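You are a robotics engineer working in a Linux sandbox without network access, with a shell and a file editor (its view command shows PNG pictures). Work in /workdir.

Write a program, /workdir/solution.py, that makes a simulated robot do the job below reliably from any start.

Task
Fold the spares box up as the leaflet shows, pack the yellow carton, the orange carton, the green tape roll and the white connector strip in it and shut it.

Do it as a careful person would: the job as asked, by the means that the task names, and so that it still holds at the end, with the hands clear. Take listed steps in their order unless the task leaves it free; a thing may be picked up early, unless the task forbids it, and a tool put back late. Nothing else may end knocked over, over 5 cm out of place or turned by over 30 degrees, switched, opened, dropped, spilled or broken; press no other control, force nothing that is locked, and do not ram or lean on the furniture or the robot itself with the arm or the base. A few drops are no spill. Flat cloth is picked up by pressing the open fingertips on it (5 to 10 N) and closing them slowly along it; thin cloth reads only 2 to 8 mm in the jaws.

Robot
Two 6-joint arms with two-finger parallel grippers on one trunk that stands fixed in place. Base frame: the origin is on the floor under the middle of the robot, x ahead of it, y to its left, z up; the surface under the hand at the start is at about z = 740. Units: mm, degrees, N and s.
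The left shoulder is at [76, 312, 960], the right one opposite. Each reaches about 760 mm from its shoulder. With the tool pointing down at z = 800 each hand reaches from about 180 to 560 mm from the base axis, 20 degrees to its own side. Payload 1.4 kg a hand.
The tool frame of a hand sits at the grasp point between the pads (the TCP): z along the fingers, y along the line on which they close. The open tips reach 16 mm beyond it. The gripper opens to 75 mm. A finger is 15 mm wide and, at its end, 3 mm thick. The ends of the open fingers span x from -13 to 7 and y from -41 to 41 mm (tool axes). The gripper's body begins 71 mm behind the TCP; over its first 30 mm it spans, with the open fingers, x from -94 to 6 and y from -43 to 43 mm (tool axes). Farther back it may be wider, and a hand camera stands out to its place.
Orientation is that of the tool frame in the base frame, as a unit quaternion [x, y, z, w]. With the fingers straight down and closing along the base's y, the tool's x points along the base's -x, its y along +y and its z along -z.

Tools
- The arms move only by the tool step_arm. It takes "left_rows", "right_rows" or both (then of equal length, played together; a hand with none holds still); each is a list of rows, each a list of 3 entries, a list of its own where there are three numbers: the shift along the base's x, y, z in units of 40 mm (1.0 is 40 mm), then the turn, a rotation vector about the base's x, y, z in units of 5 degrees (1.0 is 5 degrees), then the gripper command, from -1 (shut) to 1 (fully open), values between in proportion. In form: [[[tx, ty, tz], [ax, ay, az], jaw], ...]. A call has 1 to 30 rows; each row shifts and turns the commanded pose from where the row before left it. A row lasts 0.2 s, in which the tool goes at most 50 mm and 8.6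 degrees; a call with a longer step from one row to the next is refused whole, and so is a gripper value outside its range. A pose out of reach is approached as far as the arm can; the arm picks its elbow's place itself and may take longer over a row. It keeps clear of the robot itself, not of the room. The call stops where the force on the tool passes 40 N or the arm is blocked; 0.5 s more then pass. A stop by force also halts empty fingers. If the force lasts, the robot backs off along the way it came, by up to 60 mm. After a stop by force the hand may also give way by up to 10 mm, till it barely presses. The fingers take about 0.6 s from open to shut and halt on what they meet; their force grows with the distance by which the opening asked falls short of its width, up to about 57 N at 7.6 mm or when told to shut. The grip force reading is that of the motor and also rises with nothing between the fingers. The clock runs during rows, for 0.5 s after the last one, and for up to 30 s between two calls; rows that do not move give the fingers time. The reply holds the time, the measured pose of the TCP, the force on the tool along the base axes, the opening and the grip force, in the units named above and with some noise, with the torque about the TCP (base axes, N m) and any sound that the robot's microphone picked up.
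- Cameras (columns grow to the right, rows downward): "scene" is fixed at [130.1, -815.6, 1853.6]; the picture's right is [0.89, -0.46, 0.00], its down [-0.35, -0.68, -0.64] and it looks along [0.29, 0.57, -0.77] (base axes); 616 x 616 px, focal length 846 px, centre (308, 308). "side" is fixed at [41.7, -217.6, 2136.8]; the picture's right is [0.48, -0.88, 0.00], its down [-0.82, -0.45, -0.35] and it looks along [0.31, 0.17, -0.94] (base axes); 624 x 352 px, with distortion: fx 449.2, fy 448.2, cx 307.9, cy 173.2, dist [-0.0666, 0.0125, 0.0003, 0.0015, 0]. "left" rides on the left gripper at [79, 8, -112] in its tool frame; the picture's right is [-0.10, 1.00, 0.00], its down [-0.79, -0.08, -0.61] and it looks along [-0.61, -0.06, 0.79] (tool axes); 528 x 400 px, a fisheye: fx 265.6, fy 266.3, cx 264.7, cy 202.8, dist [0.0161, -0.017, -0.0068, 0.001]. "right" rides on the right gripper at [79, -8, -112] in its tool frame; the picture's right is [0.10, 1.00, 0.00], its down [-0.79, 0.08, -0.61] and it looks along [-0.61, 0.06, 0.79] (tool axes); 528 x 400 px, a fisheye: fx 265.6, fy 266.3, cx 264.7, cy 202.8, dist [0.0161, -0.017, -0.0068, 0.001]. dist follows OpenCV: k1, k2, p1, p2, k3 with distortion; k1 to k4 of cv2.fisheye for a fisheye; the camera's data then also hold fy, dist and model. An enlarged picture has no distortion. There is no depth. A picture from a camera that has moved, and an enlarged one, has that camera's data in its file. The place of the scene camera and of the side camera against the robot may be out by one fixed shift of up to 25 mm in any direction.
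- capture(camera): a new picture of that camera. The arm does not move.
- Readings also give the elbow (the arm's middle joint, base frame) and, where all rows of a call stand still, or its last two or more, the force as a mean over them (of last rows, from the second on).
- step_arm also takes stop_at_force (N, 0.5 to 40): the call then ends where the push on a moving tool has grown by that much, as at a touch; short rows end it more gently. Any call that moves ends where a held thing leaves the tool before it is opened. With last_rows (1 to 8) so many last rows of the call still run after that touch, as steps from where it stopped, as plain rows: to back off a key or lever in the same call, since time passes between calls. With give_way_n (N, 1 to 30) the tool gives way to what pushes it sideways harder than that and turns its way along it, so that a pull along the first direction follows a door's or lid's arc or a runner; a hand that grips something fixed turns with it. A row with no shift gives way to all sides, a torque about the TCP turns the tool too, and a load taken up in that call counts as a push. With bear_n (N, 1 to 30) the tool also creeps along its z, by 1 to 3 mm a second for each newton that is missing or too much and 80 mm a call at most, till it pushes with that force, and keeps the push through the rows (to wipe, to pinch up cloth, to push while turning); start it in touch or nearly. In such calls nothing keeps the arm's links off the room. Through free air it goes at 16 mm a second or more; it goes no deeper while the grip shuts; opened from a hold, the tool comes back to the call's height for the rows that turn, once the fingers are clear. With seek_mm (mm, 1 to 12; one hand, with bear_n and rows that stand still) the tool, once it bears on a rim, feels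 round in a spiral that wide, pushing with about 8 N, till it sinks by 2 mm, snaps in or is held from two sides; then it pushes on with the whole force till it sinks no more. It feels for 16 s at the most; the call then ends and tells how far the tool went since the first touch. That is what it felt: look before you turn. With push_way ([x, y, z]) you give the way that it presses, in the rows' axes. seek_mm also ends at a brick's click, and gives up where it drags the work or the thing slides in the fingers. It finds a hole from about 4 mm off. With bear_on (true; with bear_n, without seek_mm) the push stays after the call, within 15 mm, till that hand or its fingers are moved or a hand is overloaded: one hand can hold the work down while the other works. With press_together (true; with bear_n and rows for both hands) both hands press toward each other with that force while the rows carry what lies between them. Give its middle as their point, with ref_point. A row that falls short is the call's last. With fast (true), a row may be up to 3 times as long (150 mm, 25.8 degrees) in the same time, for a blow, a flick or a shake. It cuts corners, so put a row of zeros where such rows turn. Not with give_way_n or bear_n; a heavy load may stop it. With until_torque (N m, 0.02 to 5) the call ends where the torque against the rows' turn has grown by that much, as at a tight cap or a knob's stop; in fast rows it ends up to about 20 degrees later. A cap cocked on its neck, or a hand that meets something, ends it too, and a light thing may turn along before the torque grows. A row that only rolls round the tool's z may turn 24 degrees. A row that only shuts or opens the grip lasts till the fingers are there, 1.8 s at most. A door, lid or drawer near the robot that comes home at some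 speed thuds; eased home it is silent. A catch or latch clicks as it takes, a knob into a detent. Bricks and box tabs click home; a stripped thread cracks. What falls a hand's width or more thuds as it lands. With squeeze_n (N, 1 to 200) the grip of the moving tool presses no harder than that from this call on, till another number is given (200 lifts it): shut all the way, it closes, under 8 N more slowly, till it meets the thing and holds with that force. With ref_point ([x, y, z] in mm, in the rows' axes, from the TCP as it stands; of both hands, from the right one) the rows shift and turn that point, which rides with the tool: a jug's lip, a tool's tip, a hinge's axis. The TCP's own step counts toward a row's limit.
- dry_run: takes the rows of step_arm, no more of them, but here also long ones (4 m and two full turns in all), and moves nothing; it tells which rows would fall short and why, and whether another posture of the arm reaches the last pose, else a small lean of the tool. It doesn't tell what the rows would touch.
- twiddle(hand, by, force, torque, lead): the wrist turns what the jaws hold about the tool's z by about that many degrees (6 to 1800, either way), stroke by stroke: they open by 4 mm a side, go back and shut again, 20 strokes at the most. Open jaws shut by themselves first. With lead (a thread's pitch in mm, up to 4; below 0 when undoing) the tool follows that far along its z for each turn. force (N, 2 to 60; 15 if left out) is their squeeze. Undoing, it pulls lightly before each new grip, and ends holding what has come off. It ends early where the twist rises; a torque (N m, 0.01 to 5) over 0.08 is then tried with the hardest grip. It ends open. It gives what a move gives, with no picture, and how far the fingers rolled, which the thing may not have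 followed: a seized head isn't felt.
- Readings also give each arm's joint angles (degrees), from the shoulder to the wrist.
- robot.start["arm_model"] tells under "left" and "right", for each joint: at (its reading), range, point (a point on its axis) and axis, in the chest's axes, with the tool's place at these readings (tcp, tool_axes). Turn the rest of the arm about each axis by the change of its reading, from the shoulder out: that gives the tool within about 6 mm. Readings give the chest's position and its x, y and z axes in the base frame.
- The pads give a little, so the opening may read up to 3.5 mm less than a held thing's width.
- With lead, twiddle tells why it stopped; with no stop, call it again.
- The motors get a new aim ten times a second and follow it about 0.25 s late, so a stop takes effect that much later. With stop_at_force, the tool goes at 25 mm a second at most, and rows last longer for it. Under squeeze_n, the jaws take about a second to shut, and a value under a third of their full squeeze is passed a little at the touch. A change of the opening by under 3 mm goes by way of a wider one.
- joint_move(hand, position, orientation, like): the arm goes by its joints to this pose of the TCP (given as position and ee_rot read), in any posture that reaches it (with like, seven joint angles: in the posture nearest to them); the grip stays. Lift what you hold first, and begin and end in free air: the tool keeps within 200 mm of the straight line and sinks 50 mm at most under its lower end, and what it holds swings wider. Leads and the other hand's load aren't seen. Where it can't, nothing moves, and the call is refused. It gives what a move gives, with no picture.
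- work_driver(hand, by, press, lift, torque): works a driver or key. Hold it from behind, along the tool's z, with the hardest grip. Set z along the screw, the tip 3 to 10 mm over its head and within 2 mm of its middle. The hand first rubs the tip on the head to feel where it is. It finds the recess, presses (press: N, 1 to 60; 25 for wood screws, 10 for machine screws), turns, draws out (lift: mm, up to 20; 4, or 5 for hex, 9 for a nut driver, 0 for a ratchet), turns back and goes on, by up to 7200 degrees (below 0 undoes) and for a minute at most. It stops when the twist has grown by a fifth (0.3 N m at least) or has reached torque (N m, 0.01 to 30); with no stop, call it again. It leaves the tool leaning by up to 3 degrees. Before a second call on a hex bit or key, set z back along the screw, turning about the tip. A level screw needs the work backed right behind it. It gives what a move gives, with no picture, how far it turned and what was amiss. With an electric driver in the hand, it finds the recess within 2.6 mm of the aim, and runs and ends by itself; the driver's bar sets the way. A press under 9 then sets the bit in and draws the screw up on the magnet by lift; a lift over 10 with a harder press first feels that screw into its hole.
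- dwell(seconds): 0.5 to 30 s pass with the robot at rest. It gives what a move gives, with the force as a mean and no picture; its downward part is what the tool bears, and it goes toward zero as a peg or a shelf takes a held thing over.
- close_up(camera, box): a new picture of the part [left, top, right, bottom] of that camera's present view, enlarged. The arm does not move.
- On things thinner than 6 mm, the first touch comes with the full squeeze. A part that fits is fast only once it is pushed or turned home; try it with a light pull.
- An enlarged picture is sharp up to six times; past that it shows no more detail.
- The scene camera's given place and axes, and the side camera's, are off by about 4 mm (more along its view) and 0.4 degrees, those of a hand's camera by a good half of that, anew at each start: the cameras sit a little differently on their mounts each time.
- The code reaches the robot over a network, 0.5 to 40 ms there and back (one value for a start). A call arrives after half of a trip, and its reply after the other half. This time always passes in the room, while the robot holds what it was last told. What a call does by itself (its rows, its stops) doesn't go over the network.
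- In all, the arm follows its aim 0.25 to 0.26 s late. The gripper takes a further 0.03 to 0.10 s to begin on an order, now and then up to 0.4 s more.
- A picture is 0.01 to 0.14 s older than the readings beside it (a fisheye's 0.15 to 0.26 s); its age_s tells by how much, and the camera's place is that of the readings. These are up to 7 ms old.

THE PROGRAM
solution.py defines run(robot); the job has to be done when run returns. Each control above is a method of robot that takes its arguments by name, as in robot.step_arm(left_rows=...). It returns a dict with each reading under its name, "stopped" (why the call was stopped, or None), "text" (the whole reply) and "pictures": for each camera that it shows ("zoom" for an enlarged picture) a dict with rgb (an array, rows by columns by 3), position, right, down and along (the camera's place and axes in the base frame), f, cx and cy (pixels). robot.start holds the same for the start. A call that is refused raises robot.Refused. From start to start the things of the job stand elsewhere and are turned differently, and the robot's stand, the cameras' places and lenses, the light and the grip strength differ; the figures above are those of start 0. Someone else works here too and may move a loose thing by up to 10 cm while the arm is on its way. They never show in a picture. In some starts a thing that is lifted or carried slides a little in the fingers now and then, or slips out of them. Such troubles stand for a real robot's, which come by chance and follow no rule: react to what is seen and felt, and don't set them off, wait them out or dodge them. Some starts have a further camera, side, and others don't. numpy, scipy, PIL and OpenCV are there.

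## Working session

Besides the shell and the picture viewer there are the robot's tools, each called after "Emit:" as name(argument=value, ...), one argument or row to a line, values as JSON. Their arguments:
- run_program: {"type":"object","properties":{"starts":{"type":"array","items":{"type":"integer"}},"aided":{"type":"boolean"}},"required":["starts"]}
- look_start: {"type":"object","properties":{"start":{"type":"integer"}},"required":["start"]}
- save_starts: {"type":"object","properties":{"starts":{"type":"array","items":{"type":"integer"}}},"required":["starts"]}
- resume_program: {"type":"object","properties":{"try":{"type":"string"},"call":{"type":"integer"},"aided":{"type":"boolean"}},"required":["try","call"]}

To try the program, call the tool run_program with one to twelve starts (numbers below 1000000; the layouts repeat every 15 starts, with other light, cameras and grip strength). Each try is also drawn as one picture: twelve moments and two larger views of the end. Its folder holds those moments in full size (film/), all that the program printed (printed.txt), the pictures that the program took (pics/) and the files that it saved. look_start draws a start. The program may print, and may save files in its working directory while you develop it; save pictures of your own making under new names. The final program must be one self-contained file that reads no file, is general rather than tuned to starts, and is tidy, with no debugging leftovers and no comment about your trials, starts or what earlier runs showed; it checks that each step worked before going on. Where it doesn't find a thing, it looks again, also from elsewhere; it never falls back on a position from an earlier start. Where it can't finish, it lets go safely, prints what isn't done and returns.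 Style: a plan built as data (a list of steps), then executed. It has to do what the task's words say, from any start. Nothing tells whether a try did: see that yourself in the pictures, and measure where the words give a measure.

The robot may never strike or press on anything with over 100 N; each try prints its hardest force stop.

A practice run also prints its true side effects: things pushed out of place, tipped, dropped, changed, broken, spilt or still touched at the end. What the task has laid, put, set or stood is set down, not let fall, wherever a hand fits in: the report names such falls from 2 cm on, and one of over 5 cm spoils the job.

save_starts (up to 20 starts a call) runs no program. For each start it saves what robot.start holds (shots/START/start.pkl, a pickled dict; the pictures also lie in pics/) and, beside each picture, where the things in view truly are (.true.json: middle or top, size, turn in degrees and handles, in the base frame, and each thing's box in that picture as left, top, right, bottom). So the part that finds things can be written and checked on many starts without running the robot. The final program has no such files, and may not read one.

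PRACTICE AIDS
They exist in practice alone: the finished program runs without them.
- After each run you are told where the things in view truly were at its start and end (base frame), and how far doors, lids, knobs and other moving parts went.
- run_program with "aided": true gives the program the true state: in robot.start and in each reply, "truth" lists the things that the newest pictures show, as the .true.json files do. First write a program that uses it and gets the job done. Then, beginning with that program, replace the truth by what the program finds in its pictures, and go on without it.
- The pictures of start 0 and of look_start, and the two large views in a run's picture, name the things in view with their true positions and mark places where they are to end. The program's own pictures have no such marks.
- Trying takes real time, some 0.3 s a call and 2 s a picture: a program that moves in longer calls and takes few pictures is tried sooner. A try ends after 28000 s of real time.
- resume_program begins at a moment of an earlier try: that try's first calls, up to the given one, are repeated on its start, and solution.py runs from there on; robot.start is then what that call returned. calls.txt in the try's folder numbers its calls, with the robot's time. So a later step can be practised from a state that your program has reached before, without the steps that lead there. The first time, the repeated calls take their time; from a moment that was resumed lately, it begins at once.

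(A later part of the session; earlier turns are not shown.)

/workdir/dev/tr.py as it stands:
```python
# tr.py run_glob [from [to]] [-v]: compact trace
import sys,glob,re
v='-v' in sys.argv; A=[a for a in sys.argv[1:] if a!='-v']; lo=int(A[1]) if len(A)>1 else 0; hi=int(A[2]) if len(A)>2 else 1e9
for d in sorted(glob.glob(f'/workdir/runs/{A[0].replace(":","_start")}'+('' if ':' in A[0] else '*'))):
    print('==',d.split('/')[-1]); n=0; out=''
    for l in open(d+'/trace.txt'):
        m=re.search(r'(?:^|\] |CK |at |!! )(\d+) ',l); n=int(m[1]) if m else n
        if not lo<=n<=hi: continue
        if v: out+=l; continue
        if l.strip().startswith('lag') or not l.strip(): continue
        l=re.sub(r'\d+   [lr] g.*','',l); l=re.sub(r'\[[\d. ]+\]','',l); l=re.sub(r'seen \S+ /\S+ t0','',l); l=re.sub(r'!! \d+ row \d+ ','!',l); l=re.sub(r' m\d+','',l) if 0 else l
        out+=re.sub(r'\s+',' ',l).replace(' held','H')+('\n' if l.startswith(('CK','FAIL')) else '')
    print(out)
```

Emit:
run_program(
  starts=[1,9,11,4,13,6,8],
  aided=true,
)

```text
start 1: the program ran to its end; ended at 2093 s after 852 calls; force stops 1, the hardest at 40 N; side effects: none; picture: runs/115_start1/film.png
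truly, at the start (base frame, mm): spares box middle [448.0, -332.0, 741.0], turned 18.0 degrees; yellow carton middle [675.0, 52.0, 749.0], turned -114.0 degrees; spares box inside top [448.0, -330.0, 743.0], turned 18.0 degrees; orange carton middle [428.0, 148.0, 749.0], turned -177.0 degrees; green tape roll middle [299.0, 195.0, 749.0], turned 113.0 degrees; white connector strip middle [532.0, -15.0, 748.0], turned 72.0 degrees; spares box back wall middle [416.0, -231.0, 741.0], turned to -0.0 degrees (shut 90.0, open 0.0); spares box left back ear middle [311.0, -265.0, 741.0], turned to 0.0 degrees (shut 90.0, open 0.0); spares box lid middle [385.0, -135.0, 741.0], turned to 0.0 degrees (shut 90.0, open 0.0); spares box left lid wing middle [289.0, -163.0, 741.0], turned to 0.0 degrees (shut 90.0, open 0.0); brass thumb nut middle [305.0, 415.0, 747.0], turned -90.0 degrees; ring burr middle [305.0, 490.0, 752.0], turned -90.0 degrees; coffee grinder middle [445.0, 415.0, 808.0], turned -90.0 degrees; rusty burr middle [305.0, 325.0, 755.0], turned -90.0 degrees; spares box right back ear middle [521.0, -198.0, 741.0], turned to 0.0 degrees (shut 90.0, open 0.0); spares box left side middle [343.0, -366.0, 741.0], turned to 0.0 degrees (shut 90.0, open 0.0)
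truly, at the end (base frame, mm): spares box middle [313.0, -165.0, 741.0], turned 4.0 degrees; yellow carton middle [262.0, -187.0, 752.0], turned 95.0 degrees; spares box inside top [313.0, -164.0, 743.0], turned 4.0 degrees; orange carton middle [326.0, -132.0, 752.0], turned -176.0 degrees; green tape roll middle [272.0, -115.0, 752.0], turned 125.0 degrees; white connector strip middle [353.0, -204.0, 751.0], turned 4.0 degrees; spares box wall top middle [318.0, -244.0, 789.0], turned to 91.1 degrees (shut 90.0, open 0.0); rusty burr middle [305.0, 325.0, 755.0], turned -90.0 degrees; spares box front wall middle [318.0, -247.0, 766.0], turned to 89.4 degrees (shut 90.0, open 0.0); spares box left front ear middle [261.0, -247.0, 766.0], turned to 89.6 degrees (shut 90.0, open 0.0); spares box inner wall middle [318.0, -240.0, 766.0], turned to 88.0 degrees (shut 90.0, open 0.0); spares box lid flap middle [317.0, -235.0, 763.0], turned to 84.8 degrees (shut 90.0, open 0.0); brass thumb nut middle [305.0, 415.0, 747.0], turned -90.0 degrees; new burr middle [357.0, 262.0, 755.0], turned -85.0 degrees; coffee grinder middle [445.0, 415.0, 808.0], turned -90.0 degrees; spares box lid middle [312.0, -158.0, 786.0], turned to 94.9 degrees (shut 90.0, open 0.0)
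truly, parts that move: spares box back wall turns from 90 (shut) to 0 (open) degrees: -0 at the start, -4.5 to 90.5 on the way, 87.6 at the end; spares box left back ear turns from 90 (shut) to 0 (open) degrees: 0 at the start, -12.3 to 153 on the way, 89.4 at the end; spares box lid turns from 90 (shut) to 0 (open) degrees: 0 at the start, -1.2 to 94.9 on the way, 94.9 at the end; spares box left lid wing turns from 90 (shut) to 0 (open) degrees: 0 at the start, 0 to 172 on the way, 101.7 at the end; spares box right back ear turns from 90 (shut) to 0 (open) degrees: 0 at the start, -17.1 to 151.7 on the way, 89.5 at the end; spares box left side turns from 90 (shut) to 0 (open) degrees: 0 at the start, -0.1 to 141.9 on the way, 89.7 at the end; spares box left front ear turns from 90 (shut) to 0 (open) degrees: -0 at the start, -12.1 to 140.5 on the way, 89.6 at the end; spares box front wall turns from 90 (shut) to 0 (open) degrees: -0 at the start, -0.2 to 90.6 on the way, 89.4 at the end
['CK 852 step 12']
FAILED at 63 the right side is not to be seen
FAILED at 683 the spares do not stay in the hand

start 9: the program ran to its end; ended at 229 s after 97 calls; force stops 1, the hardest at 40 N; side effects: none; picture: runs/115_start9/film.png
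truly, at the start (base frame, mm): spares box middle [418.0, -276.0, 741.0], turned -22.0 degrees; yellow carton middle [521.0, 165.0, 749.0], turned -141.0 degrees; spares box inside top [418.0, -274.0, 743.0], turned -22.0 degrees; orange carton middle [353.0, 222.0, 749.0], turned -65.0 degrees; green tape roll middle [304.0, -20.0, 749.0], turned 19.0 degrees; white connector strip middle [407.0, 74.0, 748.0], turned -154.0 degrees; coffee grinder middle [445.0, 465.0, 808.0], turned -90.0 degrees; brass thumb nut middle [305.0, 465.0, 747.0], turned -90.0 degrees; ring burr middle [305.0, 540.0, 752.0], turned -90.0 degrees; rusty burr middle [305.0, 375.0, 755.0], turned -90.0 degrees; hopper lid middle [420.0, 625.0, 754.0], turned -90.0 degrees; new burr middle [350.0, 305.0, 755.0], turned -90.0 degrees; spares box left back ear middle [354.0, -137.0, 741.0], turned to 0.0 degrees (shut 90.0, open 0.0); spares box left side middle [315.0, -235.0, 741.0], turned to 0.0 degrees (shut 90.0, open 0.0); bean hopper middle [545.0, 615.0, 775.0], turned -90.0 degrees; scrap tray middle [490.0, 300.0, 751.0], turned -90.0 degrees
truly, at the end (base frame, mm): spares box middle [420.0, -271.0, 742.0], turned -23.0 degrees; yellow carton middle [521.0, 165.0, 749.0], turned -141.0 degrees; spares box inside top [421.0, -270.0, 743.0], turned -23.0 degrees; orange carton middle [353.0, 222.0, 749.0], turned -65.0 degrees; green tape roll middle [304.0, -20.0, 749.0], turned 19.0 degrees; white connector strip middle [407.0, 74.0, 748.0], turned -154.0 degrees; rusty burr middle [305.0, 375.0, 755.0], turned -90.0 degrees; new burr middle [350.0, 305.0, 755.0], turned -90.0 degrees; spares box left front ear middle [277.0, -327.0, 742.0], turned to 0.3 degrees (shut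 90.0, open 0.0); spares box wall top middle [368.0, -394.0, 742.0], turned to -0.1 degrees (shut 90.0, open 0.0); spares box front wall middle [379.0, -369.0, 742.0], turned to 0.4 degrees (shut 90.0, open 0.0); spares box inner wall middle [358.0, -419.0, 742.0], turned to -0.0 degrees (shut 90.0, open 0.0); spares box left side middle [319.0, -228.0, 742.0], turned to 0.1 degrees (shut 90.0, open 0.0); coffee grinder middle [445.0, 465.0, 808.0], turned -90.0 degrees; spares box right front ear middle [468.0, -408.0, 763.0], turned to 0.4 degrees (shut 90.0, open 0.0); ring burr middle [305.0, 540.0, 752.0], turned -90.0 degrees
truly, parts that move: spares box left back ear turns from 90 (shut) to 0 (open) degrees: 0 at the start, 0 to 0.2 on the way, 0.2 at the end; spares box left side turns from 90 (shut) to 0 (open) degrees: 0 at the start, 0 to 0.1 on the way, 0.1 at the end; spares box left lid wing turns from 90 (shut) to 0 (open) degrees: 0 at the start, 0 to 0 on the way, 0 at the end; spares box back wall turns from 90 (shut) to 0 (open) degrees: -0 at the start, -0 to 0.5 on the way, -0 at the end; spares box left front ear turns from 90 (shut) to 0 (open) degrees: -0 at the start, -0 to 0.4 on the way, 0.3 at the end; spares box front wall turns from 90 (shut) to 0 (open) degrees: -0 at the start, -0 to 1 on the way, 0.4 at the end; spares box wall top turns from 90 (shut) to 0 (open) degrees: -0 at the start, -0.1 to -0 on the way, -0.1 at the end; spares box inner wall turns from 90 (shut) to 0 (open) degrees: 0 at the start, 0 to 0 on the way, -0 at the end
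['CK 26 step 0']
FAILED at 44 the right side is not to be seen
FAILED at 70 the right side is not to be seen
FAILED at 93 the right side is not to be seen
UNDONE 1 the right side is not to be seen

start 11: the program ran to its end; ended at 128 s after 55 calls; force stops 0; side effects: none; picture: runs/115_start11/film.png
truly, at the start (base frame, mm): spares box middle [438.0, -382.0, 741.0], turned -20.0 degrees; yellow carton middle [374.0, 71.0, 749.0], turned -5.0 degrees; spares box inside top [438.0, -381.0, 743.0], turned -20.0 degrees; orange carton middle [445.0, -9.0, 749.0], turned 34.0 degrees; green tape roll middle [524.0, 92.0, 749.0], turned -65.0 degrees; white connector strip middle [615.0, 41.0, 748.0], turned -178.0 degrees; new burr middle [350.0, 255.0, 755.0], turned -90.0 degrees; spares box left back ear middle [370.0, -246.0, 741.0], turned to 0.0 degrees (shut 90.0, open 0.0); spares box left side middle [334.0, -345.0, 741.0], turned to 0.0 degrees (shut 90.0, open 0.0); spares box left lid wing middle [414.0, -151.0, 741.0], turned to 0.0 degrees (shut 90.0, open 0.0); spares box back wall middle [474.0, -283.0, 741.0], turned to -0.0 degrees (shut 90.0, open 0.0); scrap tray middle [490.0, 250.0, 751.0], turned -90.0 degrees; rusty burr middle [305.0, 325.0, 755.0], turned -90.0 degrees; spares box left front ear middle [297.0, -446.0, 741.0], turned to -0.0 degrees (shut 90.0, open 0.0); spares box lid middle [508.0, -188.0, 741.0], turned to 0.0 degrees (shut 90.0, open 0.0); spares box lid flap middle [540.0, -98.0, 741.0], turned to 0.0 degrees (shut 90.0, open 0.0)
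truly, at the end (base frame, mm): spares box middle [436.0, -385.0, 742.0], turned -19.0 degrees; yellow carton middle [374.0, 71.0, 749.0], turned -5.0 degrees; spares box inside top [436.0, -384.0, 743.0], turned -19.0 degrees; orange carton middle [445.0, -9.0, 749.0], turned 34.0 degrees; green tape roll middle [524.0, 92.0, 749.0], turned -65.0 degrees; white connector strip middle [615.0, 41.0, 748.0], turned -178.0 degrees; rusty burr middle [305.0, 325.0, 755.0], turned -90.0 degrees; spares box left side middle [331.0, -349.0, 742.0], turned to -0.0 degrees (shut 90.0, open 0.0); brass thumb nut middle [305.0, 415.0, 747.0], turned -90.0 degrees; new burr middle [350.0, 255.0, 755.0], turned -90.0 degrees; coffee grinder middle [445.0, 415.0, 808.0], turned -90.0 degrees; spares box left back ear middle [366.0, -250.0, 742.0], turned to 0.0 degrees (shut 90.0, open 0.0); spares box left front ear middle [296.0, -450.0, 742.0], turned to 0.0 degrees (shut 90.0, open 0.0); ring burr middle [305.0, 490.0, 752.0], turned -90.0 degrees; spares box back wall middle [471.0, -285.0, 742.0], turned to -0.0 degrees (shut 90.0, open 0.0); spares box front wall middle [401.0, -485.0, 742.0], turned to 0.3 degrees (shut 90.0, open 0.0)
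truly, parts that move: spares box left back ear turns from 90 (shut) to 0 (open) degrees: 0 at the start, 0 to 0 on the way, 0 at the end; spares box left side turns from 90 (shut) to 0 (open) degrees: 0 at the start, 0 to 0 on the way, -0 at the end; spares box left lid wing turns from 90 (shut) to 0 (open) degrees: 0 at the start, 0 to 0 on the way, 0 at the end; spares box back wall turns from 90 (shut) to 0 (open) degrees: -0 at the start, -0 to 0.1 on the way, -0 at the end; spares box left front ear turns from 90 (shut) to 0 (open) degrees: -0 at the start, -0 to -0 on the way, 0 at the end; spares box lid turns from 90 (shut) to 0 (open) degrees: 0 at the start, 0 to 0 on the way, 0 at the end; spares box lid flap turns from 90 (shut) to 0 (open) degrees: 0 at the start, 0 to 0 on the way, 0 at the end; spares box front wall turns from 90 (shut) to 0 (open) degrees: -0 at the start, -0 to 0.3 on the way, 0.3 at the end
['CK 26 step 0']
FAILED at 43 the right side is not to be seen
FAILED at 47 the right side is not to be seen
FAILED at 51 the right side is not to be seen
UNDONE 1 the right side is not to be seen

start 4: the program ran to its end; ended at 680 s after 256 calls; force stops 0; side effects: none; picture: runs/115_start4/film.png
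truly, at the start (base frame, mm): spares box middle [515.0, -170.0, 741.0], turned 167.0 degrees; yellow carton middle [491.0, 222.0, 749.0], turned 39.0 degrees; spares box inside top [515.0, -172.0, 743.0], turned 167.0 degrees; orange carton middle [463.0, 66.0, 749.0], turned -63.0 degrees; green tape roll middle [603.0, 177.0, 749.0], turned 12.0 degrees; white connector strip middle [623.0, 52.0, 748.0], turned 62.0 degrees; spares box right side middle [408.0, -145.0, 741.0], turned to 0.0 degrees (shut 90.0, open 0.0); rusty burr middle [405.0, 425.0, 755.0], turned -90.0 degrees; spares box right back ear middle [384.0, -247.0, 741.0], turned to 0.0 degrees (shut 90.0, open 0.0); brass thumb nut middle [405.0, 515.0, 747.0], turned -90.0 degrees; ring burr middle [405.0, 590.0, 752.0], turned -90.0 degrees; spares box right front ear middle [433.0, -40.0, 741.0], turned to -0.0 degrees (shut 90.0, open 0.0); new burr middle [450.0, 355.0, 755.0], turned -90.0 degrees; spares box right lid wing middle [369.0, -351.0, 741.0], turned to 0.0 degrees (shut 90.0, open 0.0); spares box back wall middle [491.0, -273.0, 741.0], turned to -0.0 degrees (shut 90.0, open 0.0); coffee grinder middle [545.0, 515.0, 808.0], turned -90.0 degrees
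truly, at the end (base frame, mm): spares box middle [455.0, -250.0, 742.0], turned -149.0 degrees; yellow carton middle [491.0, 222.0, 749.0], turned 39.0 degrees; spares box inside top [456.0, -251.0, 743.0], turned -149.0 degrees; orange carton middle [463.0, 66.0, 749.0], turned -63.0 degrees; green tape roll middle [603.0, 177.0, 749.0], turned 12.0 degrees; white connector strip middle [623.0, 52.0, 748.0], turned 62.0 degrees; spares box right side middle [379.0, -295.0, 766.0], turned to 84.5 degrees (shut 90.0, open 0.0); spares box right back ear middle [442.0, -349.0, 768.0], turned to 90.4 degrees (shut 90.0, open 0.0); spares box right front ear middle [362.0, -210.0, 768.0], turned to 82.2 degrees (shut 90.0, open 0.0); rusty burr middle [405.0, 425.0, 755.0], turned -90.0 degrees; new burr middle [450.0, 355.0, 755.0], turned -90.0 degrees; brass thumb nut middle [405.0, 515.0, 747.0], turned -90.0 degrees; spares box back wall middle [510.0, -341.0, 741.0], turned to 0.0 degrees (shut 90.0, open 0.0); spares box front wall middle [401.0, -159.0, 742.0], turned to 0.0 degrees (shut 90.0, open 0.0); spares box right lid wing middle [476.0, -481.0, 742.0], turned to 0.1 degrees (shut 90.0, open 0.0); spares box wall top middle [387.0, -136.0, 742.0], turned to -0.7 degrees (shut 90.0, open 0.0)
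truly, parts that move: spares box right side turns from 90 (shut) to 0 (open) degrees: 0 at the start, 0 to 141.8 on the way, 84.5 at the end; spares box right back ear turns from 90 (shut) to 0 (open) degrees: 0 at the start, -12 to 152.4 on the way, 90.4 at the end; spares box right front ear turns from 90 (shut) to 0 (open) degrees: -0 at the start, -11.7 to 139 on the way, 82.2 at the end; spares box right lid wing turns from 90 (shut) to 0 (open) degrees: 0 at the start, 0 to 0.1 on the way, 0.1 at the end; spares box back wall turns from 90 (shut) to 0 (open) degrees: -0 at the start, -1 to 1 on the way, 0 at the end; spares box lid turns from 90 (shut) to 0 (open) degrees: 0 at the start, -0.2 to 0.2 on the way, -0 at the end; spares box lid flap turns from 90 (shut) to 0 (open) degrees: 0 at the start, 0 to 0 on the way, 0 at the end; spares box left lid wing turns from 90 (shut) to 0 (open) degrees: 0 at the start, 0 to 0.5 on the way, 0.4 at the end
['CK 240 step 3']
FAILED at 240 there is no place for the box from which the step can be done
FAILED at 246 there is no place for the box from which the step can be done
FAILED at 252 there is no place for the box from which the step can be done
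UNDONE 4 there is no place for the box from which the step can be done

start 13: the program ran to its end; ended at 1795 s after 740 calls; force stops 1, the hardest at 40 N; side effects: none; picture: runs/115_start13/film.png
truly, at the start (base frame, mm): spares box middle [417.0, -60.0, 741.0], turned -160.0 degrees; yellow carton middle [424.0, 275.0, 749.0], turned 62.0 degrees; spares box inside top [417.0, -62.0, 743.0], turned -160.0 degrees; orange carton middle [338.0, 176.0, 749.0], turned 48.0 degrees; green tape roll middle [539.0, 280.0, 749.0], turned -80.0 degrees; white connector strip middle [645.0, 115.0, 748.0], turned 134.0 degrees; rusty burr middle [355.0, 525.0, 755.0], turned -90.0 degrees; brass thumb nut middle [355.0, 615.0, 747.0], turned -90.0 degrees; ring burr middle [355.0, 690.0, 752.0], turned -90.0 degrees; spares box right side middle [313.0, -98.0, 741.0], turned to 0.0 degrees (shut 90.0, open 0.0); spares box right front ear middle [276.0, 3.0, 741.0], turned to -0.0 degrees (shut 90.0, open 0.0); new burr middle [400.0, 455.0, 755.0], turned -90.0 degrees; coffee grinder middle [495.0, 615.0, 808.0], turned -90.0 degrees; spares box front wall middle [380.0, 39.0, 741.0], turned to -0.0 degrees (shut 90.0, open 0.0); spares box right back ear middle [349.0, -197.0, 741.0], turned to 0.0 degrees (shut 90.0, open 0.0); spares box wall top middle [371.0, 65.0, 741.0], turned to -0.0 degrees (shut 90.0, open 0.0)
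truly, at the end (base frame, mm): spares box middle [444.0, 5.0, 741.0], turned 177.0 degrees; yellow carton middle [482.0, 35.0, 752.0], turned -1.0 degrees; spares box inside top [444.0, 3.0, 743.0], turned 177.0 degrees; orange carton middle [479.0, -32.0, 752.0], turned -3.0 degrees; green tape roll middle [406.0, -30.0, 752.0], turned -120.0 degrees; white connector strip middle [411.0, 43.0, 751.0], turned 176.0 degrees; new burr middle [400.0, 455.0, 755.0], turned -90.0 degrees; rusty burr middle [355.0, 525.0, 755.0], turned -90.0 degrees; spares box right front ear middle [390.0, 86.0, 766.0], turned to 89.6 degrees (shut 90.0, open 0.0); scrap tray middle [540.0, 450.0, 751.0], turned -90.0 degrees; spares box wall top middle [448.0, 83.0, 790.0], turned to 90.0 degrees (shut 90.0, open 0.0); spares box right back ear middle [380.0, -70.0, 766.0], turned to 89.4 degrees (shut 90.0, open 0.0); spares box front wall middle [448.0, 87.0, 766.0], turned to 89.4 degrees (shut 90.0, open 0.0); brass thumb nut middle [355.0, 615.0, 747.0], turned -90.0 degrees; spares box inner wall middle [448.0, 80.0, 766.0], turned to 89.1 degrees (shut 90.0, open 0.0); spares box lid flap middle [447.0, 75.0, 764.0], turned to 85.0 degrees (shut 90.0, open 0.0)
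truly, parts that move: spares box right side turns from 90 (shut) to 0 (open) degrees: 0 at the start, 0 to 136.6 on the way, 89.6 at the end; spares box right front ear turns from 90 (shut) to 0 (open) degrees: -0 at the start, -3.4 to 140.2 on the way, 89.6 at the end; spares box front wall turns from 90 (shut) to 0 (open) degrees: -0 at the start, -2.8 to 90.5 on the way, 89.4 at the end; spares box right back ear turns from 90 (shut) to 0 (open) degrees: 0 at the start, -3.4 to 152.5 on the way, 89.4 at the end; spares box wall top turns from 90 (shut) to 0 (open) degrees: -0 at the start, -1.8 to 94.2 on the way, 90 at the end; spares box inner wall turns from 90 (shut) to 0 (open) degrees: 0 at the start, 0 to 111.1 on the way, 89.1 at the end; spares box back wall turns from 90 (shut) to 0 (open) degrees: -0 at the start, -1.2 to 91 on the way, 87.6 at the end; spares box right lid wing turns from 90 (shut) to 0 (open) degrees: 0 at the start, 0 to 161.9 on the way, 95 at the end
['CK 740 step 12']
FAILED at 634 the base is not to be seen
FAILED at 645 the base is not to be seen

start 6: the program ran to its end; ended at 1598 s after 663 calls; force stops 0; side effects: none; picture: runs/115_start6/film.png
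truly, at the start (base frame, mm): spares box middle [521.0, -153.0, 741.0], turned 33.0 degrees; yellow carton middle [566.0, 127.0, 749.0], turned -19.0 degrees; spares box inside top [520.0, -151.0, 743.0], turned 33.0 degrees; orange carton middle [399.0, 267.0, 749.0], turned -93.0 degrees; green tape roll middle [502.0, 213.0, 749.0], turned 167.0 degrees; white connector strip middle [630.0, 299.0, 748.0], turned -80.0 degrees; spares box left lid wing middle [322.0, -33.0, 741.0], turned to 0.0 degrees (shut 90.0, open 0.0); spares box left back ear middle [370.0, -125.0, 741.0], turned to 0.0 degrees (shut 90.0, open 0.0); spares box lid middle [408.0, 20.0, 741.0], turned to -0.0 degrees (shut 90.0, open 0.0); spares box lid flap middle [355.0, 100.0, 741.0], turned to 0.0 degrees (shut 90.0, open 0.0); spares box back wall middle [463.0, -64.0, 741.0], turned to -0.0 degrees (shut 90.0, open 0.0); new burr middle [450.0, 455.0, 755.0], turned -90.0 degrees; spares box right lid wing middle [490.0, 78.0, 741.0], turned to 0.0 degrees (shut 90.0, open 0.0); spares box left side middle [428.0, -213.0, 741.0], turned to 0.0 degrees (shut 90.0, open 0.0); rusty burr middle [405.0, 525.0, 755.0], turned -90.0 degrees; scrap tray middle [590.0, 450.0, 751.0], turned -90.0 degrees
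truly, at the end (base frame, mm): spares box middle [449.0, -108.0, 741.0], turned 1.0 degrees; yellow carton middle [487.0, -139.0, 752.0], turned -147.0 degrees; spares box inside top [448.0, -106.0, 743.0], turned 1.0 degrees; orange carton middle [485.0, -72.0, 752.0], turned -58.0 degrees; green tape roll middle [414.0, -64.0, 752.0], turned 178.0 degrees; white connector strip middle [436.0, -135.0, 751.0], turned -146.0 degrees; spares box left front ear middle [393.0, -188.0, 766.0], turned to 89.6 degrees (shut 90.0, open 0.0); spares box wall top middle [450.0, -187.0, 790.0], turned to 90.3 degrees (shut 90.0, open 0.0); new burr middle [450.0, 455.0, 755.0], turned -90.0 degrees; spares box front wall middle [450.0, -190.0, 766.0], turned to 89.4 degrees (shut 90.0, open 0.0); spares box inner wall middle [450.0, -183.0, 766.0], turned to 88.8 degrees (shut 90.0, open 0.0); rusty burr middle [405.0, 525.0, 755.0], turned -90.0 degrees; spares box lid flap middle [450.0, -178.0, 763.0], turned to 84.7 degrees (shut 90.0, open 0.0); spares box left side middle [362.0, -110.0, 766.0], turned to 89.8 degrees (shut 90.0, open 0.0); spares box left lid wing middle [366.0, -105.0, 768.0], turned to 89.8 degrees (shut 90.0, open 0.0); spares box right front ear middle [508.0, -185.0, 766.0], turned to 89.6 degrees (shut 90.0, open 0.0)
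truly, parts that move: spares box left lid wing turns from 90 (shut) to 0 (open) degrees: 0 at the start, 0 to 154.3 on the way, 89.8 at the end; spares box left back ear turns from 90 (shut) to 0 (open) degrees: 0 at the start, -7 to 151.8 on the way, 89.4 at the end; spares box lid turns from 90 (shut) to 0 (open) degrees: -0 at the start, -0.4 to 95 on the way, 94.9 at the end; spares box lid flap turns from 90 (shut) to 0 (open) degrees: 0 at the start, 0 to 117.7 on the way, 84.7 at the end; spares box back wall turns from 90 (shut) to 0 (open) degrees: -0 at the start, -1.5 to 90.6 on the way, 87.5 at the end; spares box right lid wing turns from 90 (shut) to 0 (open) degrees: 0 at the start, 0 to 152.8 on the way, 89.6 at the end; spares box left side turns from 90 (shut) to 0 (open) degrees: 0 at the start, 0 to 139.5 on the way, 89.8 at the end; spares box right back ear turns from 90 (shut) to 0 (open) degrees: 0 at the start, -16.1 to 144.6 on the way, 89.4 at the end
['CK 663 step 12']

start 8: the program ran to its end; ended at 1861 s after 789 calls; force stops 0; side effects: none; picture: runs/115_start8/film.png
truly, at the start (base frame, mm): spares box middle [449.0, -314.0, 741.0], turned -15.0 degrees; yellow carton middle [283.0, 121.0, 749.0], turned -126.0 degrees; spares box inside top [449.0, -312.0, 743.0], turned -15.0 degrees; orange carton middle [642.0, 174.0, 749.0], turned -139.0 degrees; green tape roll middle [619.0, 99.0, 749.0], turned -11.0 degrees; white connector strip middle [515.0, 103.0, 748.0], turned 79.0 degrees; coffee grinder middle [445.0, 465.0, 808.0], turned -90.0 degrees; ring burr middle [305.0, 540.0, 752.0], turned -90.0 degrees; brass thumb nut middle [305.0, 465.0, 747.0], turned -90.0 degrees; rusty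 burr middle [305.0, 375.0, 755.0], turned -90.0 degrees; hopper lid middle [420.0, 625.0, 754.0], turned -90.0 degrees; new burr middle [350.0, 305.0, 755.0], turned -90.0 degrees; bean hopper middle [545.0, 615.0, 775.0], turned -90.0 degrees; spares box left back ear middle [369.0, -184.0, 741.0], turned to 0.0 degrees (shut 90.0, open 0.0); spares box left side middle [341.0, -286.0, 741.0], turned to 0.0 degrees (shut 90.0, open 0.0); scrap tray middle [490.0, 300.0, 751.0], turned -90.0 degrees
truly, at the end (base frame, mm): spares box middle [340.0, -181.0, 741.0], turned 0.0 degrees; yellow carton middle [373.0, -221.0, 752.0], turned 1.0 degrees; spares box inside top [340.0, -179.0, 743.0], turned 0.0 degrees; orange carton middle [302.0, -209.0, 752.0], turned 3.0 degrees; green tape roll middle [379.0, -128.0, 752.0], turned 91.0 degrees; white connector strip middle [305.0, -133.0, 751.0], turned -151.0 degrees; spares box wall top middle [340.0, -260.0, 789.0], turned to 91.3 degrees (shut 90.0, open 0.0); spares box left front ear middle [283.0, -259.0, 766.0], turned to 89.6 degrees (shut 90.0, open 0.0); rusty burr middle [305.0, 375.0, 755.0], turned -90.0 degrees; spares box front wall middle [340.0, -263.0, 766.0], turned to 89.4 degrees (shut 90.0, open 0.0); new burr middle [350.0, 305.0, 755.0], turned -90.0 degrees; spares box inner wall middle [340.0, -256.0, 766.0], turned to 87.9 degrees (shut 90.0, open 0.0); spares box lid flap middle [340.0, -251.0, 768.0], turned to 86.3 degrees (shut 90.0, open 0.0); spares box right front ear middle [398.0, -259.0, 766.0], turned to 89.6 degrees (shut 90.0, open 0.0); spares box lid middle [340.0, -174.0, 788.0], turned to 93.4 degrees (shut 90.0, open 0.0); brass thumb nut middle [305.0, 465.0, 747.0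], turned -90.0 degrees
truly, parts that move: spares box left back ear turns from 90 (shut) to 0 (open) degrees: 0 at the start, -5.7 to 153.5 on the way, 89.4 at the end; spares box left side turns from 90 (shut) to 0 (open) degrees: 0 at the start, -0.1 to 138.4 on the way, 89.4 at the end; spares box left lid wing turns from 90 (shut) to 0 (open) degrees: 0 at the start, 0 to 162.5 on the way, 94.6 at the end; spares box back wall turns from 90 (shut) to 0 (open) degrees: -0 at the start, -0.8 to 90.6 on the way, 87.5 at the end; spares box left front ear turns from 90 (shut) to 0 (open) degrees: -0 at the start, -5.5 to 139.6 on the way, 89.6 at the end; spares box front wall turns from 90 (shut) to 0 (open) degrees: -0 at the start, -0.2 to 90.6 on the way, 89.4 at the end; spares box wall top turns from 90 (shut) to 0 (open) degrees: -0 at the start, -0.4 to 91.4 on the way, 91.3 at the end; spares box inner wall turns from 90 (shut) to 0 (open) degrees: 0 at the start, -0.1 to 111.1 on the way, 87.9 at the end
['CK 789 step 12']
FAILED at 71 the right hand met too much force
FAILED at 481 the right hand met too much force
```

```bash
cd /workdir/dev; python3 tr.py 115:9 | cut -c1-220 | head -70; echo ======; python3 tr.py 115:11 | cut -c1-220 | head -40; echo =====;  python3 tr.py 115:4 190 260| cut -c1-220 | head -50
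```

```text
== 115_start9
 NOFIT 25  NOFIT 23  NOFIT 21  NOFIT 19  NOFIT 11  NOFIT 13  NOFIT 4  NOFIT 7  NOFIT 4 26 survey 428,-271,-21 /418,-276,-22 t0 l=0/? {'y': '526,168,39', 'o': '358,225,116', 'g': '310,-19,88', 'w': '410,73,27'} CK 26 step
[r rs m163] !(right): force 40 N  FAILED at 44 the right side is not to be seen 
53 rs=4/4 [r rs m174] FAILED at 70 the right side is not to be seen 
76 rs=34/35 [r rs m264] FAILED at 93 the right side is not to be seen 
UNDONE 1 the right side is not to be seen 
======
== 115_start11
 NOFIT 16  NOFIT 19  NOFIT 21  NOFIT 25  NOFIT 23  NOFIT 11  NOFIT 13  NOFIT 4  NOFIT 4 26 survey 435,-387,-20 /438,-382,-20 t0 l=0/? {'y': '376,68,175', 'o': '448,-16,32', 'g': '524,84,182', 'w': '615,34,2'} CK 26 step 
[r rs m163] FAILED at 43 the right side is not to be seen 
FAILED at 47 the right side is not to be seen 
FAILED at 51 the right side is not to be seen 
UNDONE 1 the right side is not to be seen 
=====
== 115_start4
[r rfe m-46H] 200 rfe=82/83 CK 200 step 2 
[r iw m118] 222 fw=0/0 wt=0/0 iw=14/17 [r iw m137] 240 fw=0/0 wt=0/-1 iw=24/27 CK 240 step 3 
FAILED at 240 there is no place for the box from which the step can be done 
246 fw=0/0 wt=0/-1 iw=24/27 FAILED at 246 there is no place for the box from which the step can be done 
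252 fw=0/0 wt=0/-1 iw=25/27 FAILED at 252 there is no place for the box from which the step can be done 
UNDONE 4 there is no place for the box from which the step can be done 
```

```bash
cd /workdir; cat src/60_cell.py
```

```text
# ---------------------------------------------------------------- the workplace

# A leg is a run of poses in the box frame, the options to move with, a pause after it, whether
# it is for the helping hand, the folds with which that hand then looks for the box, and how near
# to the last pose the hand has to get.
Leg = namedtuple('Leg', 'poses options pause helping sees within', defaults=({}, 0, False, {}, math.inf))
# A way is one manner of doing something; each hand's first pose in it lies in free air. It names
# the panels that may be touched, the angles that it should leave the folded panels at, those of
# the panels that move along, and whether the other hand has to hold the blank down.
Way = namedtuple('Way', 'merit legs touches folds moves held', defaults=({}, {}, False))
Choice = namedtuple('Choice', 'hand way hold')
SETTLE = -1
HOLD_FORCE = 14
HOLD_BEND = 6.5  # a resting joint that gives way much more than this counts as blocked


def manner(hand, way):
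    """What ways have in common that go about the same fold in much the same posture."""
    return hand, *way.folds, len(way.legs), *np.rint(1.5 * way.legs[0].poses[0].rot[:2, 0])


class Cell:
    """The robot with all that it knows of the table."""

    def __init__(self, robot):
        self.robot = robot
        self.belief = Belief()
        self.arms = {hand: Arm(self, hand, robot.start) for hand in SIDE}
        self.table = None
        self.loose = {}  # places of the spares on the table
        self.packed = {}  # places of the spares in the box, in its frame
        self.handled = set()  # the spares that a hand has had
        self.holder = None
        self.letdowns = Counter()  # how often each manner fell short
        self.in_work = ()  # panels that were handled and have not been seen since
        self.earlier = None  # the belief from before that, in case the handling came to nothing

    def call(self, name, **arguments):
        reply = getattr(self.robot, name)(**arguments)
        if 'left_position' in reply:
            for arm in self.arms.values():
                arm.read(reply)
        return reply

    # ------------------------------------------------------------ looking

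    def picture(self, hand):
        picture = self.call('capture', camera=hand)['pictures'][hand]
        return View(picture, hand, self.arms[hand].motors, self.arms[hand].way)

    def note_spares(self, views):
        """Take the spares' places from the pictures that show them best."""
        box = self.belief.place
        for name in SPARES:
            known = self.spares(box).get(name)
            quality, place = max((found for view in views for found in find_spare(view, name)
                                  if known is None or length((found[1] - known)[:2]) < 130),
                                 key=lambda found: found[0], default=(0, box))
            within = (place - box) @ rz(box[2])
            inside = abs(within[:2]).max() < 80
            if quality > (3 if known is None else 5) and (name in self.handled if inside else name not in self.packed):
                self.forget_spare(name)
                (self.packed if inside else self.loose)[name] = within if inside else place

    def forget_spare(self, name):
        self.loose.pop(name, None)
        self.packed.pop(name, None)

    def look(self, hand):
        """Whether the box is found from where the hand is."""
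        view = self.picture(hand)
        matched = self.belief.update(view)
        if matched:
            self.note_spares([view])
        return matched

    def overview(self, hand):
        """Pictures of the hand's half of the table, from high above."""
        for x, y, roll in ((390, 440, 75), (400, 300, -70), (340, 200, 0), (380, 90, 70), (340, -10, -20)):
            point = np.array([x, y * SIDE[hand], TABLE])
            pose = Pose(point, rz(bearing(hand, point) + roll * SIDE[hand]) @ DOWN, JAW_OPEN)
            self.arms[hand].travel(raised(hand, pose, 215), 200)
            yield self.picture(hand)
        self.arms[hand].park()

    def survey(self):
        """Find the flat blank and the spares, and map the table."""
        for arm in self.arms.values():
            arm.travel(arm.rest_pose(), 200)
        views = [view for hand in SIDE for view in self.overview(hand)]
        self.belief = find_blank(views)
        self.note_spares(views)
        self.table = Table(views, rim_points(self.belief.frames())
                           + [spare_rim(*spare) for spare in self.loose.items()])

    def viewpoints(self, hand, name):
        """Poses from which the hand's camera tells the panel's angle, the nearest first."""
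        frames, rot = self.belief.frames(), self.arms[hand].goal.rot
        point, normal = rim_points(frames)[NUMBER[name]].mean(0), frames[0][NUMBER[name]][:, 2]
        inward = normal * (1, 1, 0) / max(length(normal[:2]), 0.1)
        offset = np.interp(atan(length(normal[:2]), normal[2]), (35, 75, 99, 100, 125), (-70, 70, 90, -70, 0))
        now = np.clip(wrap(atan(-rot[1, 0], -rot[0, 0]) - bearing(hand, point)), -100, 100)
        rolls = sorted((0, 45, -45, 90, -90), key=lambda roll: abs(abs(roll - now) - 50))
        for back, (roll, above) in itertools.product((0, 10, 70), zip((now, *rolls), (10, 30, 30, 50, 50, 70))):
            rot = rz(bearing(hand, point) + roll) @ DOWN
            shift = back * rot[:, 0] if back else inward * (offset - 79 * inward @ rot[:, 0])
            with contextlib.suppress(Failed):
                pose = raised(hand, Pose(point + shift, rot, JAW_OPEN), self.safe_height() + above + back / 2)
                if ((pose.tip - point) @ rot[:, 0] > -40 and self.room_for(hand, pose) > 5
                        and self.arms[hand].route(pose, self.safe_height())):
                    yield pose

    def _sighted(self, hand):
        """The belief that agrees best with a clear picture of the panels in work."""
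        name = self.in_work[-1] if self.in_work else 'base'
        for pose in self.viewpoints(hand, name):
            self.arms[hand].travel(pose)
            view = self.picture(hand)
            rivals = copy.deepcopy([self.belief, self.earlier])
            best = max((belief for belief in rivals if belief and belief.find_anew(view, self.in_work)),
                       key=lambda belief: belief.agreement(view) + 10 * (belief is rivals[0]), default=None)
            if best and best.shows(view, self.in_work):
                return best
        raise Failed(f'the {name} is not to be seen')

    def inspect(self, hand):
        """Find the box anew with the panels that were handled, and look again after a surprise."""
        for _ in range(2):
            self.belief, self.earlier = self._sighted(hand), self.belief
            if abs(self.belief.angles - self.earlier.angles).max() < 16:
                break
        self.earlier, self.in_work = None, ()

    def reassess(self):
        """See how the box stands after a mishap, with the nearer hand first."""
        hand = 'left' if self.belief.place[1] > 0 else 'right'
        try:
            self.inspect(hand)
        except Failed:
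            self.arms[hand].park()
            self.inspect(OTHER[hand])

    # ------------------------------------------------------------ room to move

    def safe_height(self):
        if 'lid' in self.in_work:
            return 245
        return max(np.vstack(rim_points(self.belief.frames()))[:, 2].max() - TABLE, 35) + 40

    def room_for(self, hand, pose):
        """How far an arm on its way is from the robot itself and from tall things."""
        balls = pose_balls(hand, pose)
        return min(shelf_clearance(balls) + 2, clearance(balls, self.arms[OTHER[hand]].balls()) - 5,
                   self.table.clearance(balls) if self.table else math.inf)

    def spares(self, box):
        """The places of all spares with the box at the given one."""
        return {**self.loose, **{name: box + rz(box[2]) @ place for name, place in self.packed.items()}}

    def room_round(self, balls, spares):
        return min([self.table.clearance(balls)]
                   + [clearance(balls, spare_balls(*spare)) for spare in spares.items()])

    def _overhang(self, frames):
        """By how much the box hangs too far over the table's edge."""
        rims = rim_points(frames)
        return -min(self.table.margin(rims[NUMBER['base']]) + 10, self.table.margin(rims[NUMBER['lid']]) + 60)

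    def _room_at(self, place):
        """Below zero, the box would meet something at that place or hang too far over the edge."""
        frames = panel_frames(place, self.belief.angles)
        points = np.pad(np.vstack(rim_points(frames)), ((0, 0), (0, 1)))
        return min(self.room_round(points, self.loose) - 5, -self._overhang(frames))

    def sweep(self, hand, poses, frames, touches, need):
        """Least margin of the arm in the poses and the balls that it fills; None if too tight."""
        postures, least = [], 30
        for pose in poses:
            q, margin = inverse(hand, pose.tip, pose.rot)
            least = min(least, margin)
            if least < need:
                return None
            postures.append((q, pose.gap))
        balls = np.vstack([arm_balls(hand, *posture) for posture in postures])
        body = balls[balls[:, 3] > FINGER_BALLS[0, 3]]
        others = [name not in touches for name in PANELS]
        spares = {name: place for name, place in self.loose.items() if name not in touches}
        least = min(least, shelf_clearance(balls), self.room_round(balls, spares),
                    self.table.margin(balls[balls[:, 2] < TABLE + 9]) - 3,
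                    (body[:, 2] - body[:, 3]).min() - TABLE,
                    panel_clearance(frames, body)[others].min() + 4,
                    (panel_clearance(frames, balls[balls[:, 2] > TABLE + 18])[others].min() - 3) * 2 + need)
        return (least, balls) if least >= need else None

    def _holds(self, hand, place):
        """Poses in which shut fingers pin down a panel that lies flat."""
        rots, _ = self.belief.frames()
        spots = {'lid': ((0, 190), (0, 245), (55, 160), (-55, 160), (55, 260), (-55, 260)), 'base': ((0, 0),),
                 'front wall': ((0, -110),), 'inner wall': ((0, -160),)}
        for (lean, aside), name, roll in itertools.product(
                ((15, 0), (30, 0), (15, 25), (30, 25), (42, 0), (42, 20), (55, 0)), spots,
                (0, 85, -85)):
            for spot in spots[name] if rots[NUMBER[name]][2, 2] > cos(5) else ():
                tip = at_place(np.array([*spot, TABLE + CARD + 2]), place)
                yield Pose(tip, rz(bearing(hand, tip)) @ ry(-lean) @ rx(-aside * SIDE[hand])
                           @ rz(roll) @ DOWN, 0)

    def _rehearse(self, hand, way, place, frames, need):
        """Least margin of the way and the balls that its main hand fills; None if too tight."""
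        sweeps, now = [], {}
        for helping, user in enumerate((hand, OTHER[hand])):
            legs = [leg for leg in way.legs if leg.helping == helping]
            if legs:
                now[user] = legs[0].poses[0]
                ends = [now[user]] + [leg.poses[-1] for leg in legs]
                sweeps.append(self.sweep(user, (placed(pose, place) for pose in ends), frames,
                                         way.touches, need))
                if not sweeps[-1] or not self.can_leave(user, placed(now[user], place)):
                    return None
        for leg in way.legs if len(now) > 1 else ():
            now[OTHER[hand] if leg.helping else hand] = leg.poses[-1]
            if clearance(*(pose_balls(user, placed(now[user], place)) for user in SIDE)) < need:
                return None
        if any(inverse(OTHER[hand] if leg.helping else hand, *placed(pose, place)[:2])[1] < need - 2
               for leg in way.legs for pose in leg.poses[:-1]):
            return None
        return min(sweep[0] for sweep in sweeps), sweeps[0][1]

    def can_leave(self, hand, pose):
        with contextlib.suppress(Failed):
            return self.table.clearance(pose_balls(hand, raised(hand, pose, self.safe_height() + 10))) > 0
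        return False

    def _best(self, ways, place, need):
        """The best choice of hand, way and hold with the box at that place, or None."""
        frames, found = panel_frames(place, self.belief.angles), []

        @functools.cache
        def holds(hand):
            sweeps = ((pose, self.sweep(hand, [pose], frames, (), need + 4)) for pose in self._holds(hand, place))
            return [(pose, sweep[1], 30 + need) for pose, sweep in sweeps if sweep]

        for hand, way in itertools.product(SIDE, ways):
            sweep = self._rehearse(hand, way, place, frames, need)
            if sweep:
                cost = 20 * (hand == self.holder) + 12 * self.letdowns[manner(hand, way)]
                found.append((way.merit + sweep[0] - cost, hand, way, sweep[1]))
        for _, hand, way, balls in sorted(found, key=lambda entry: -entry[0]):
            other = self.arms[OTHER[hand]]
            if not way.held:
                return Choice(hand, way, None)
            present = [(other.goal, other.balls(), 25)] if self.holder == other.hand else []
            for hold, filled, room in present + holds(other.hand):
                if (clearance(balls, filled) > room
                        and panel_clearance(frames, filled)[[NUMBER[name] for name in way.folds]].min() > 40):
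                    return Choice(hand, way, hold)
        return None

    # ------------------------------------------------------------ acting on the box

    def hold(self, hand, pose):
        arm = self.arms[hand]
        arm.travel(pose._replace(tip=pose.tip + 12 * UP))
        give = abs(joint_torques(forward(hand, arm.motors), pose.tip, UP) / JOINT_STIFFNESS).max()
        arm.work(pose, pose._replace(force=-min(HOLD_FORCE, HOLD_BEND / give) * UP), speed=15)
        self.holder = hand

    def let_go(self):
        if self.holder:
            arm, self.holder = self.arms[self.holder], None
            light = arm.goal._replace(force=np.zeros(3))
            arm.work(light, light._replace(tip=light.tip + 25 * UP), speed=40)
            arm.park()

    def park(self):
        """Take both hands away, the holding one last."""
        for hand in sorted(SIDE, key=lambda hand: hand == self.holder):
            if hand == self.holder:
                self.let_go()
            self.arms[hand].park()

    def approach(self, choice):
        """Bring the hands into place. False if the box turns out to be elsewhere."""
        arm, other = self.arms[choice.hand], self.arms[OTHER[choice.hand]]
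        place = self.belief.place
        if choice.hold is not other.goal:
            if self.holder or choice.hold:
                self.arms[OTHER[self.holder or other.hand]].park()
            self.let_go()
            if choice.hold:
                self.hold(other.hand, choice.hold)
            else:
                other.park()
        self.belief.expect_place(place, 5)
        firsts = {other if leg.helping else arm: leg.poses[0] for leg in reversed(choice.way.legs)}
        if other in firsts:
            arm.park()
        for user, pose in firsts.items():
            user.travel(placed(pose, place))
            if not self.look(user.hand):
                self.inspect(user.hand)
                return False
        return length((self.belief.place - place) * (1, 1, 3)) < 20

    def follow(self, hand, legs, place):
        for leg in legs:
            arm = self.arms[OTHER[hand] if leg.helping else hand]
            move = arm.drive if 'most' in leg.options else arm.move if 'jolts' in leg.options else arm.work
            move(*(placed(pose, place) for pose in leg.poses), **leg.options)
            if length(arm.pose().tip - arm.goal.tip) > leg.within:
                raise Failed('the card does not give way')
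            if leg.pause == SETTLE:
                arm.settle()
            elif leg.pause:
                self.call('dwell', seconds=leg.pause)
            if leg.sees:
                self.belief.expect_place(place, 8)
                for name, angle in leg.sees.items():
                    self.belief.expect_angle(name, angle, 5)
                if not self.look(arm.hand):
                    raise Failed('the box does not stand as it should')
                place = self.belief.place

    def _carry_out(self, choice, goal=None):
        """Go the chosen way and see what came of it. False if the box was not where it was thought."""
        hand, way, _ = choice
        self.letdowns[manner(hand, way)] += 1
        if not self.approach(choice):
            self.letdowns[manner(hand, way)] -= 0.5
            return False
        self.in_work, self.earlier = tuple(way.folds), copy.deepcopy(self.belief)
        try:
            self.follow(hand, way.legs, self.belief.place)
        finally:
            for name, angle in {**way.moves, **way.folds}.items():
                spread = np.clip(abs(angle - self.earlier.angle(name)), 4, 10)
                self.belief.expect_angle(name, angle, spread)
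                self.earlier.expect_angle(name, self.earlier.angle(name), spread)
            if goal is not None:
                self.belief.expect_place(goal, 8)
        if not self.holder:
            self.arms[OTHER[hand]].park()
        expected = {name: self.belief.bend(name) for name in way.folds}
        self.inspect(hand)
        self.letdowns[manner(hand, way)] -= all(self.belief.bend(name) > expected[name] - 12 for name in expected)
        return True

    def perform(self, ways):
        """Do one of the ways, first moving the box if none is open."""
        for _ in range(6):
            choice = self._best(ways, self.belief.place, 5)
            if ((choice is None or self._overhang(self.belief.frames()) > 12)
                    and self.slide_box(lambda place: self._best(ways, place, 10))):
                continue
            if choice is None:
                raise Failed('there is no place for the box from which the step can be done')
            if self._carry_out(choice):
                return
        raise Failed('the box does not come within reach')

    def slide_box(self, suits):
        """Slide the box to the nearest place that suits. False if there is none."""
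        start = self.belief.place
        if not slide_ways(self.belief, start):
            return False
        tightest = min(0, self._room_at(start) - 3)
        steps = np.array(list(itertools.product(range(-160, 101, 20), range(-240, 241, 30), range(-48, 49, 8))))
        for step in sorted(steps, key=lambda step: length(step * (1, 1, 2.5))):
            goal = start + step
            if (self._room_at(goal) >= 0 and suits(goal)
                    and all(self._room_at(place) >= tightest for place in np.linspace(start, goal, 8))):
                choice = self._best(slide_ways(self.belief, goal), start, 4)
                if choice:
                    self._carry_out(choice, goal)
                    return True
        return False
```

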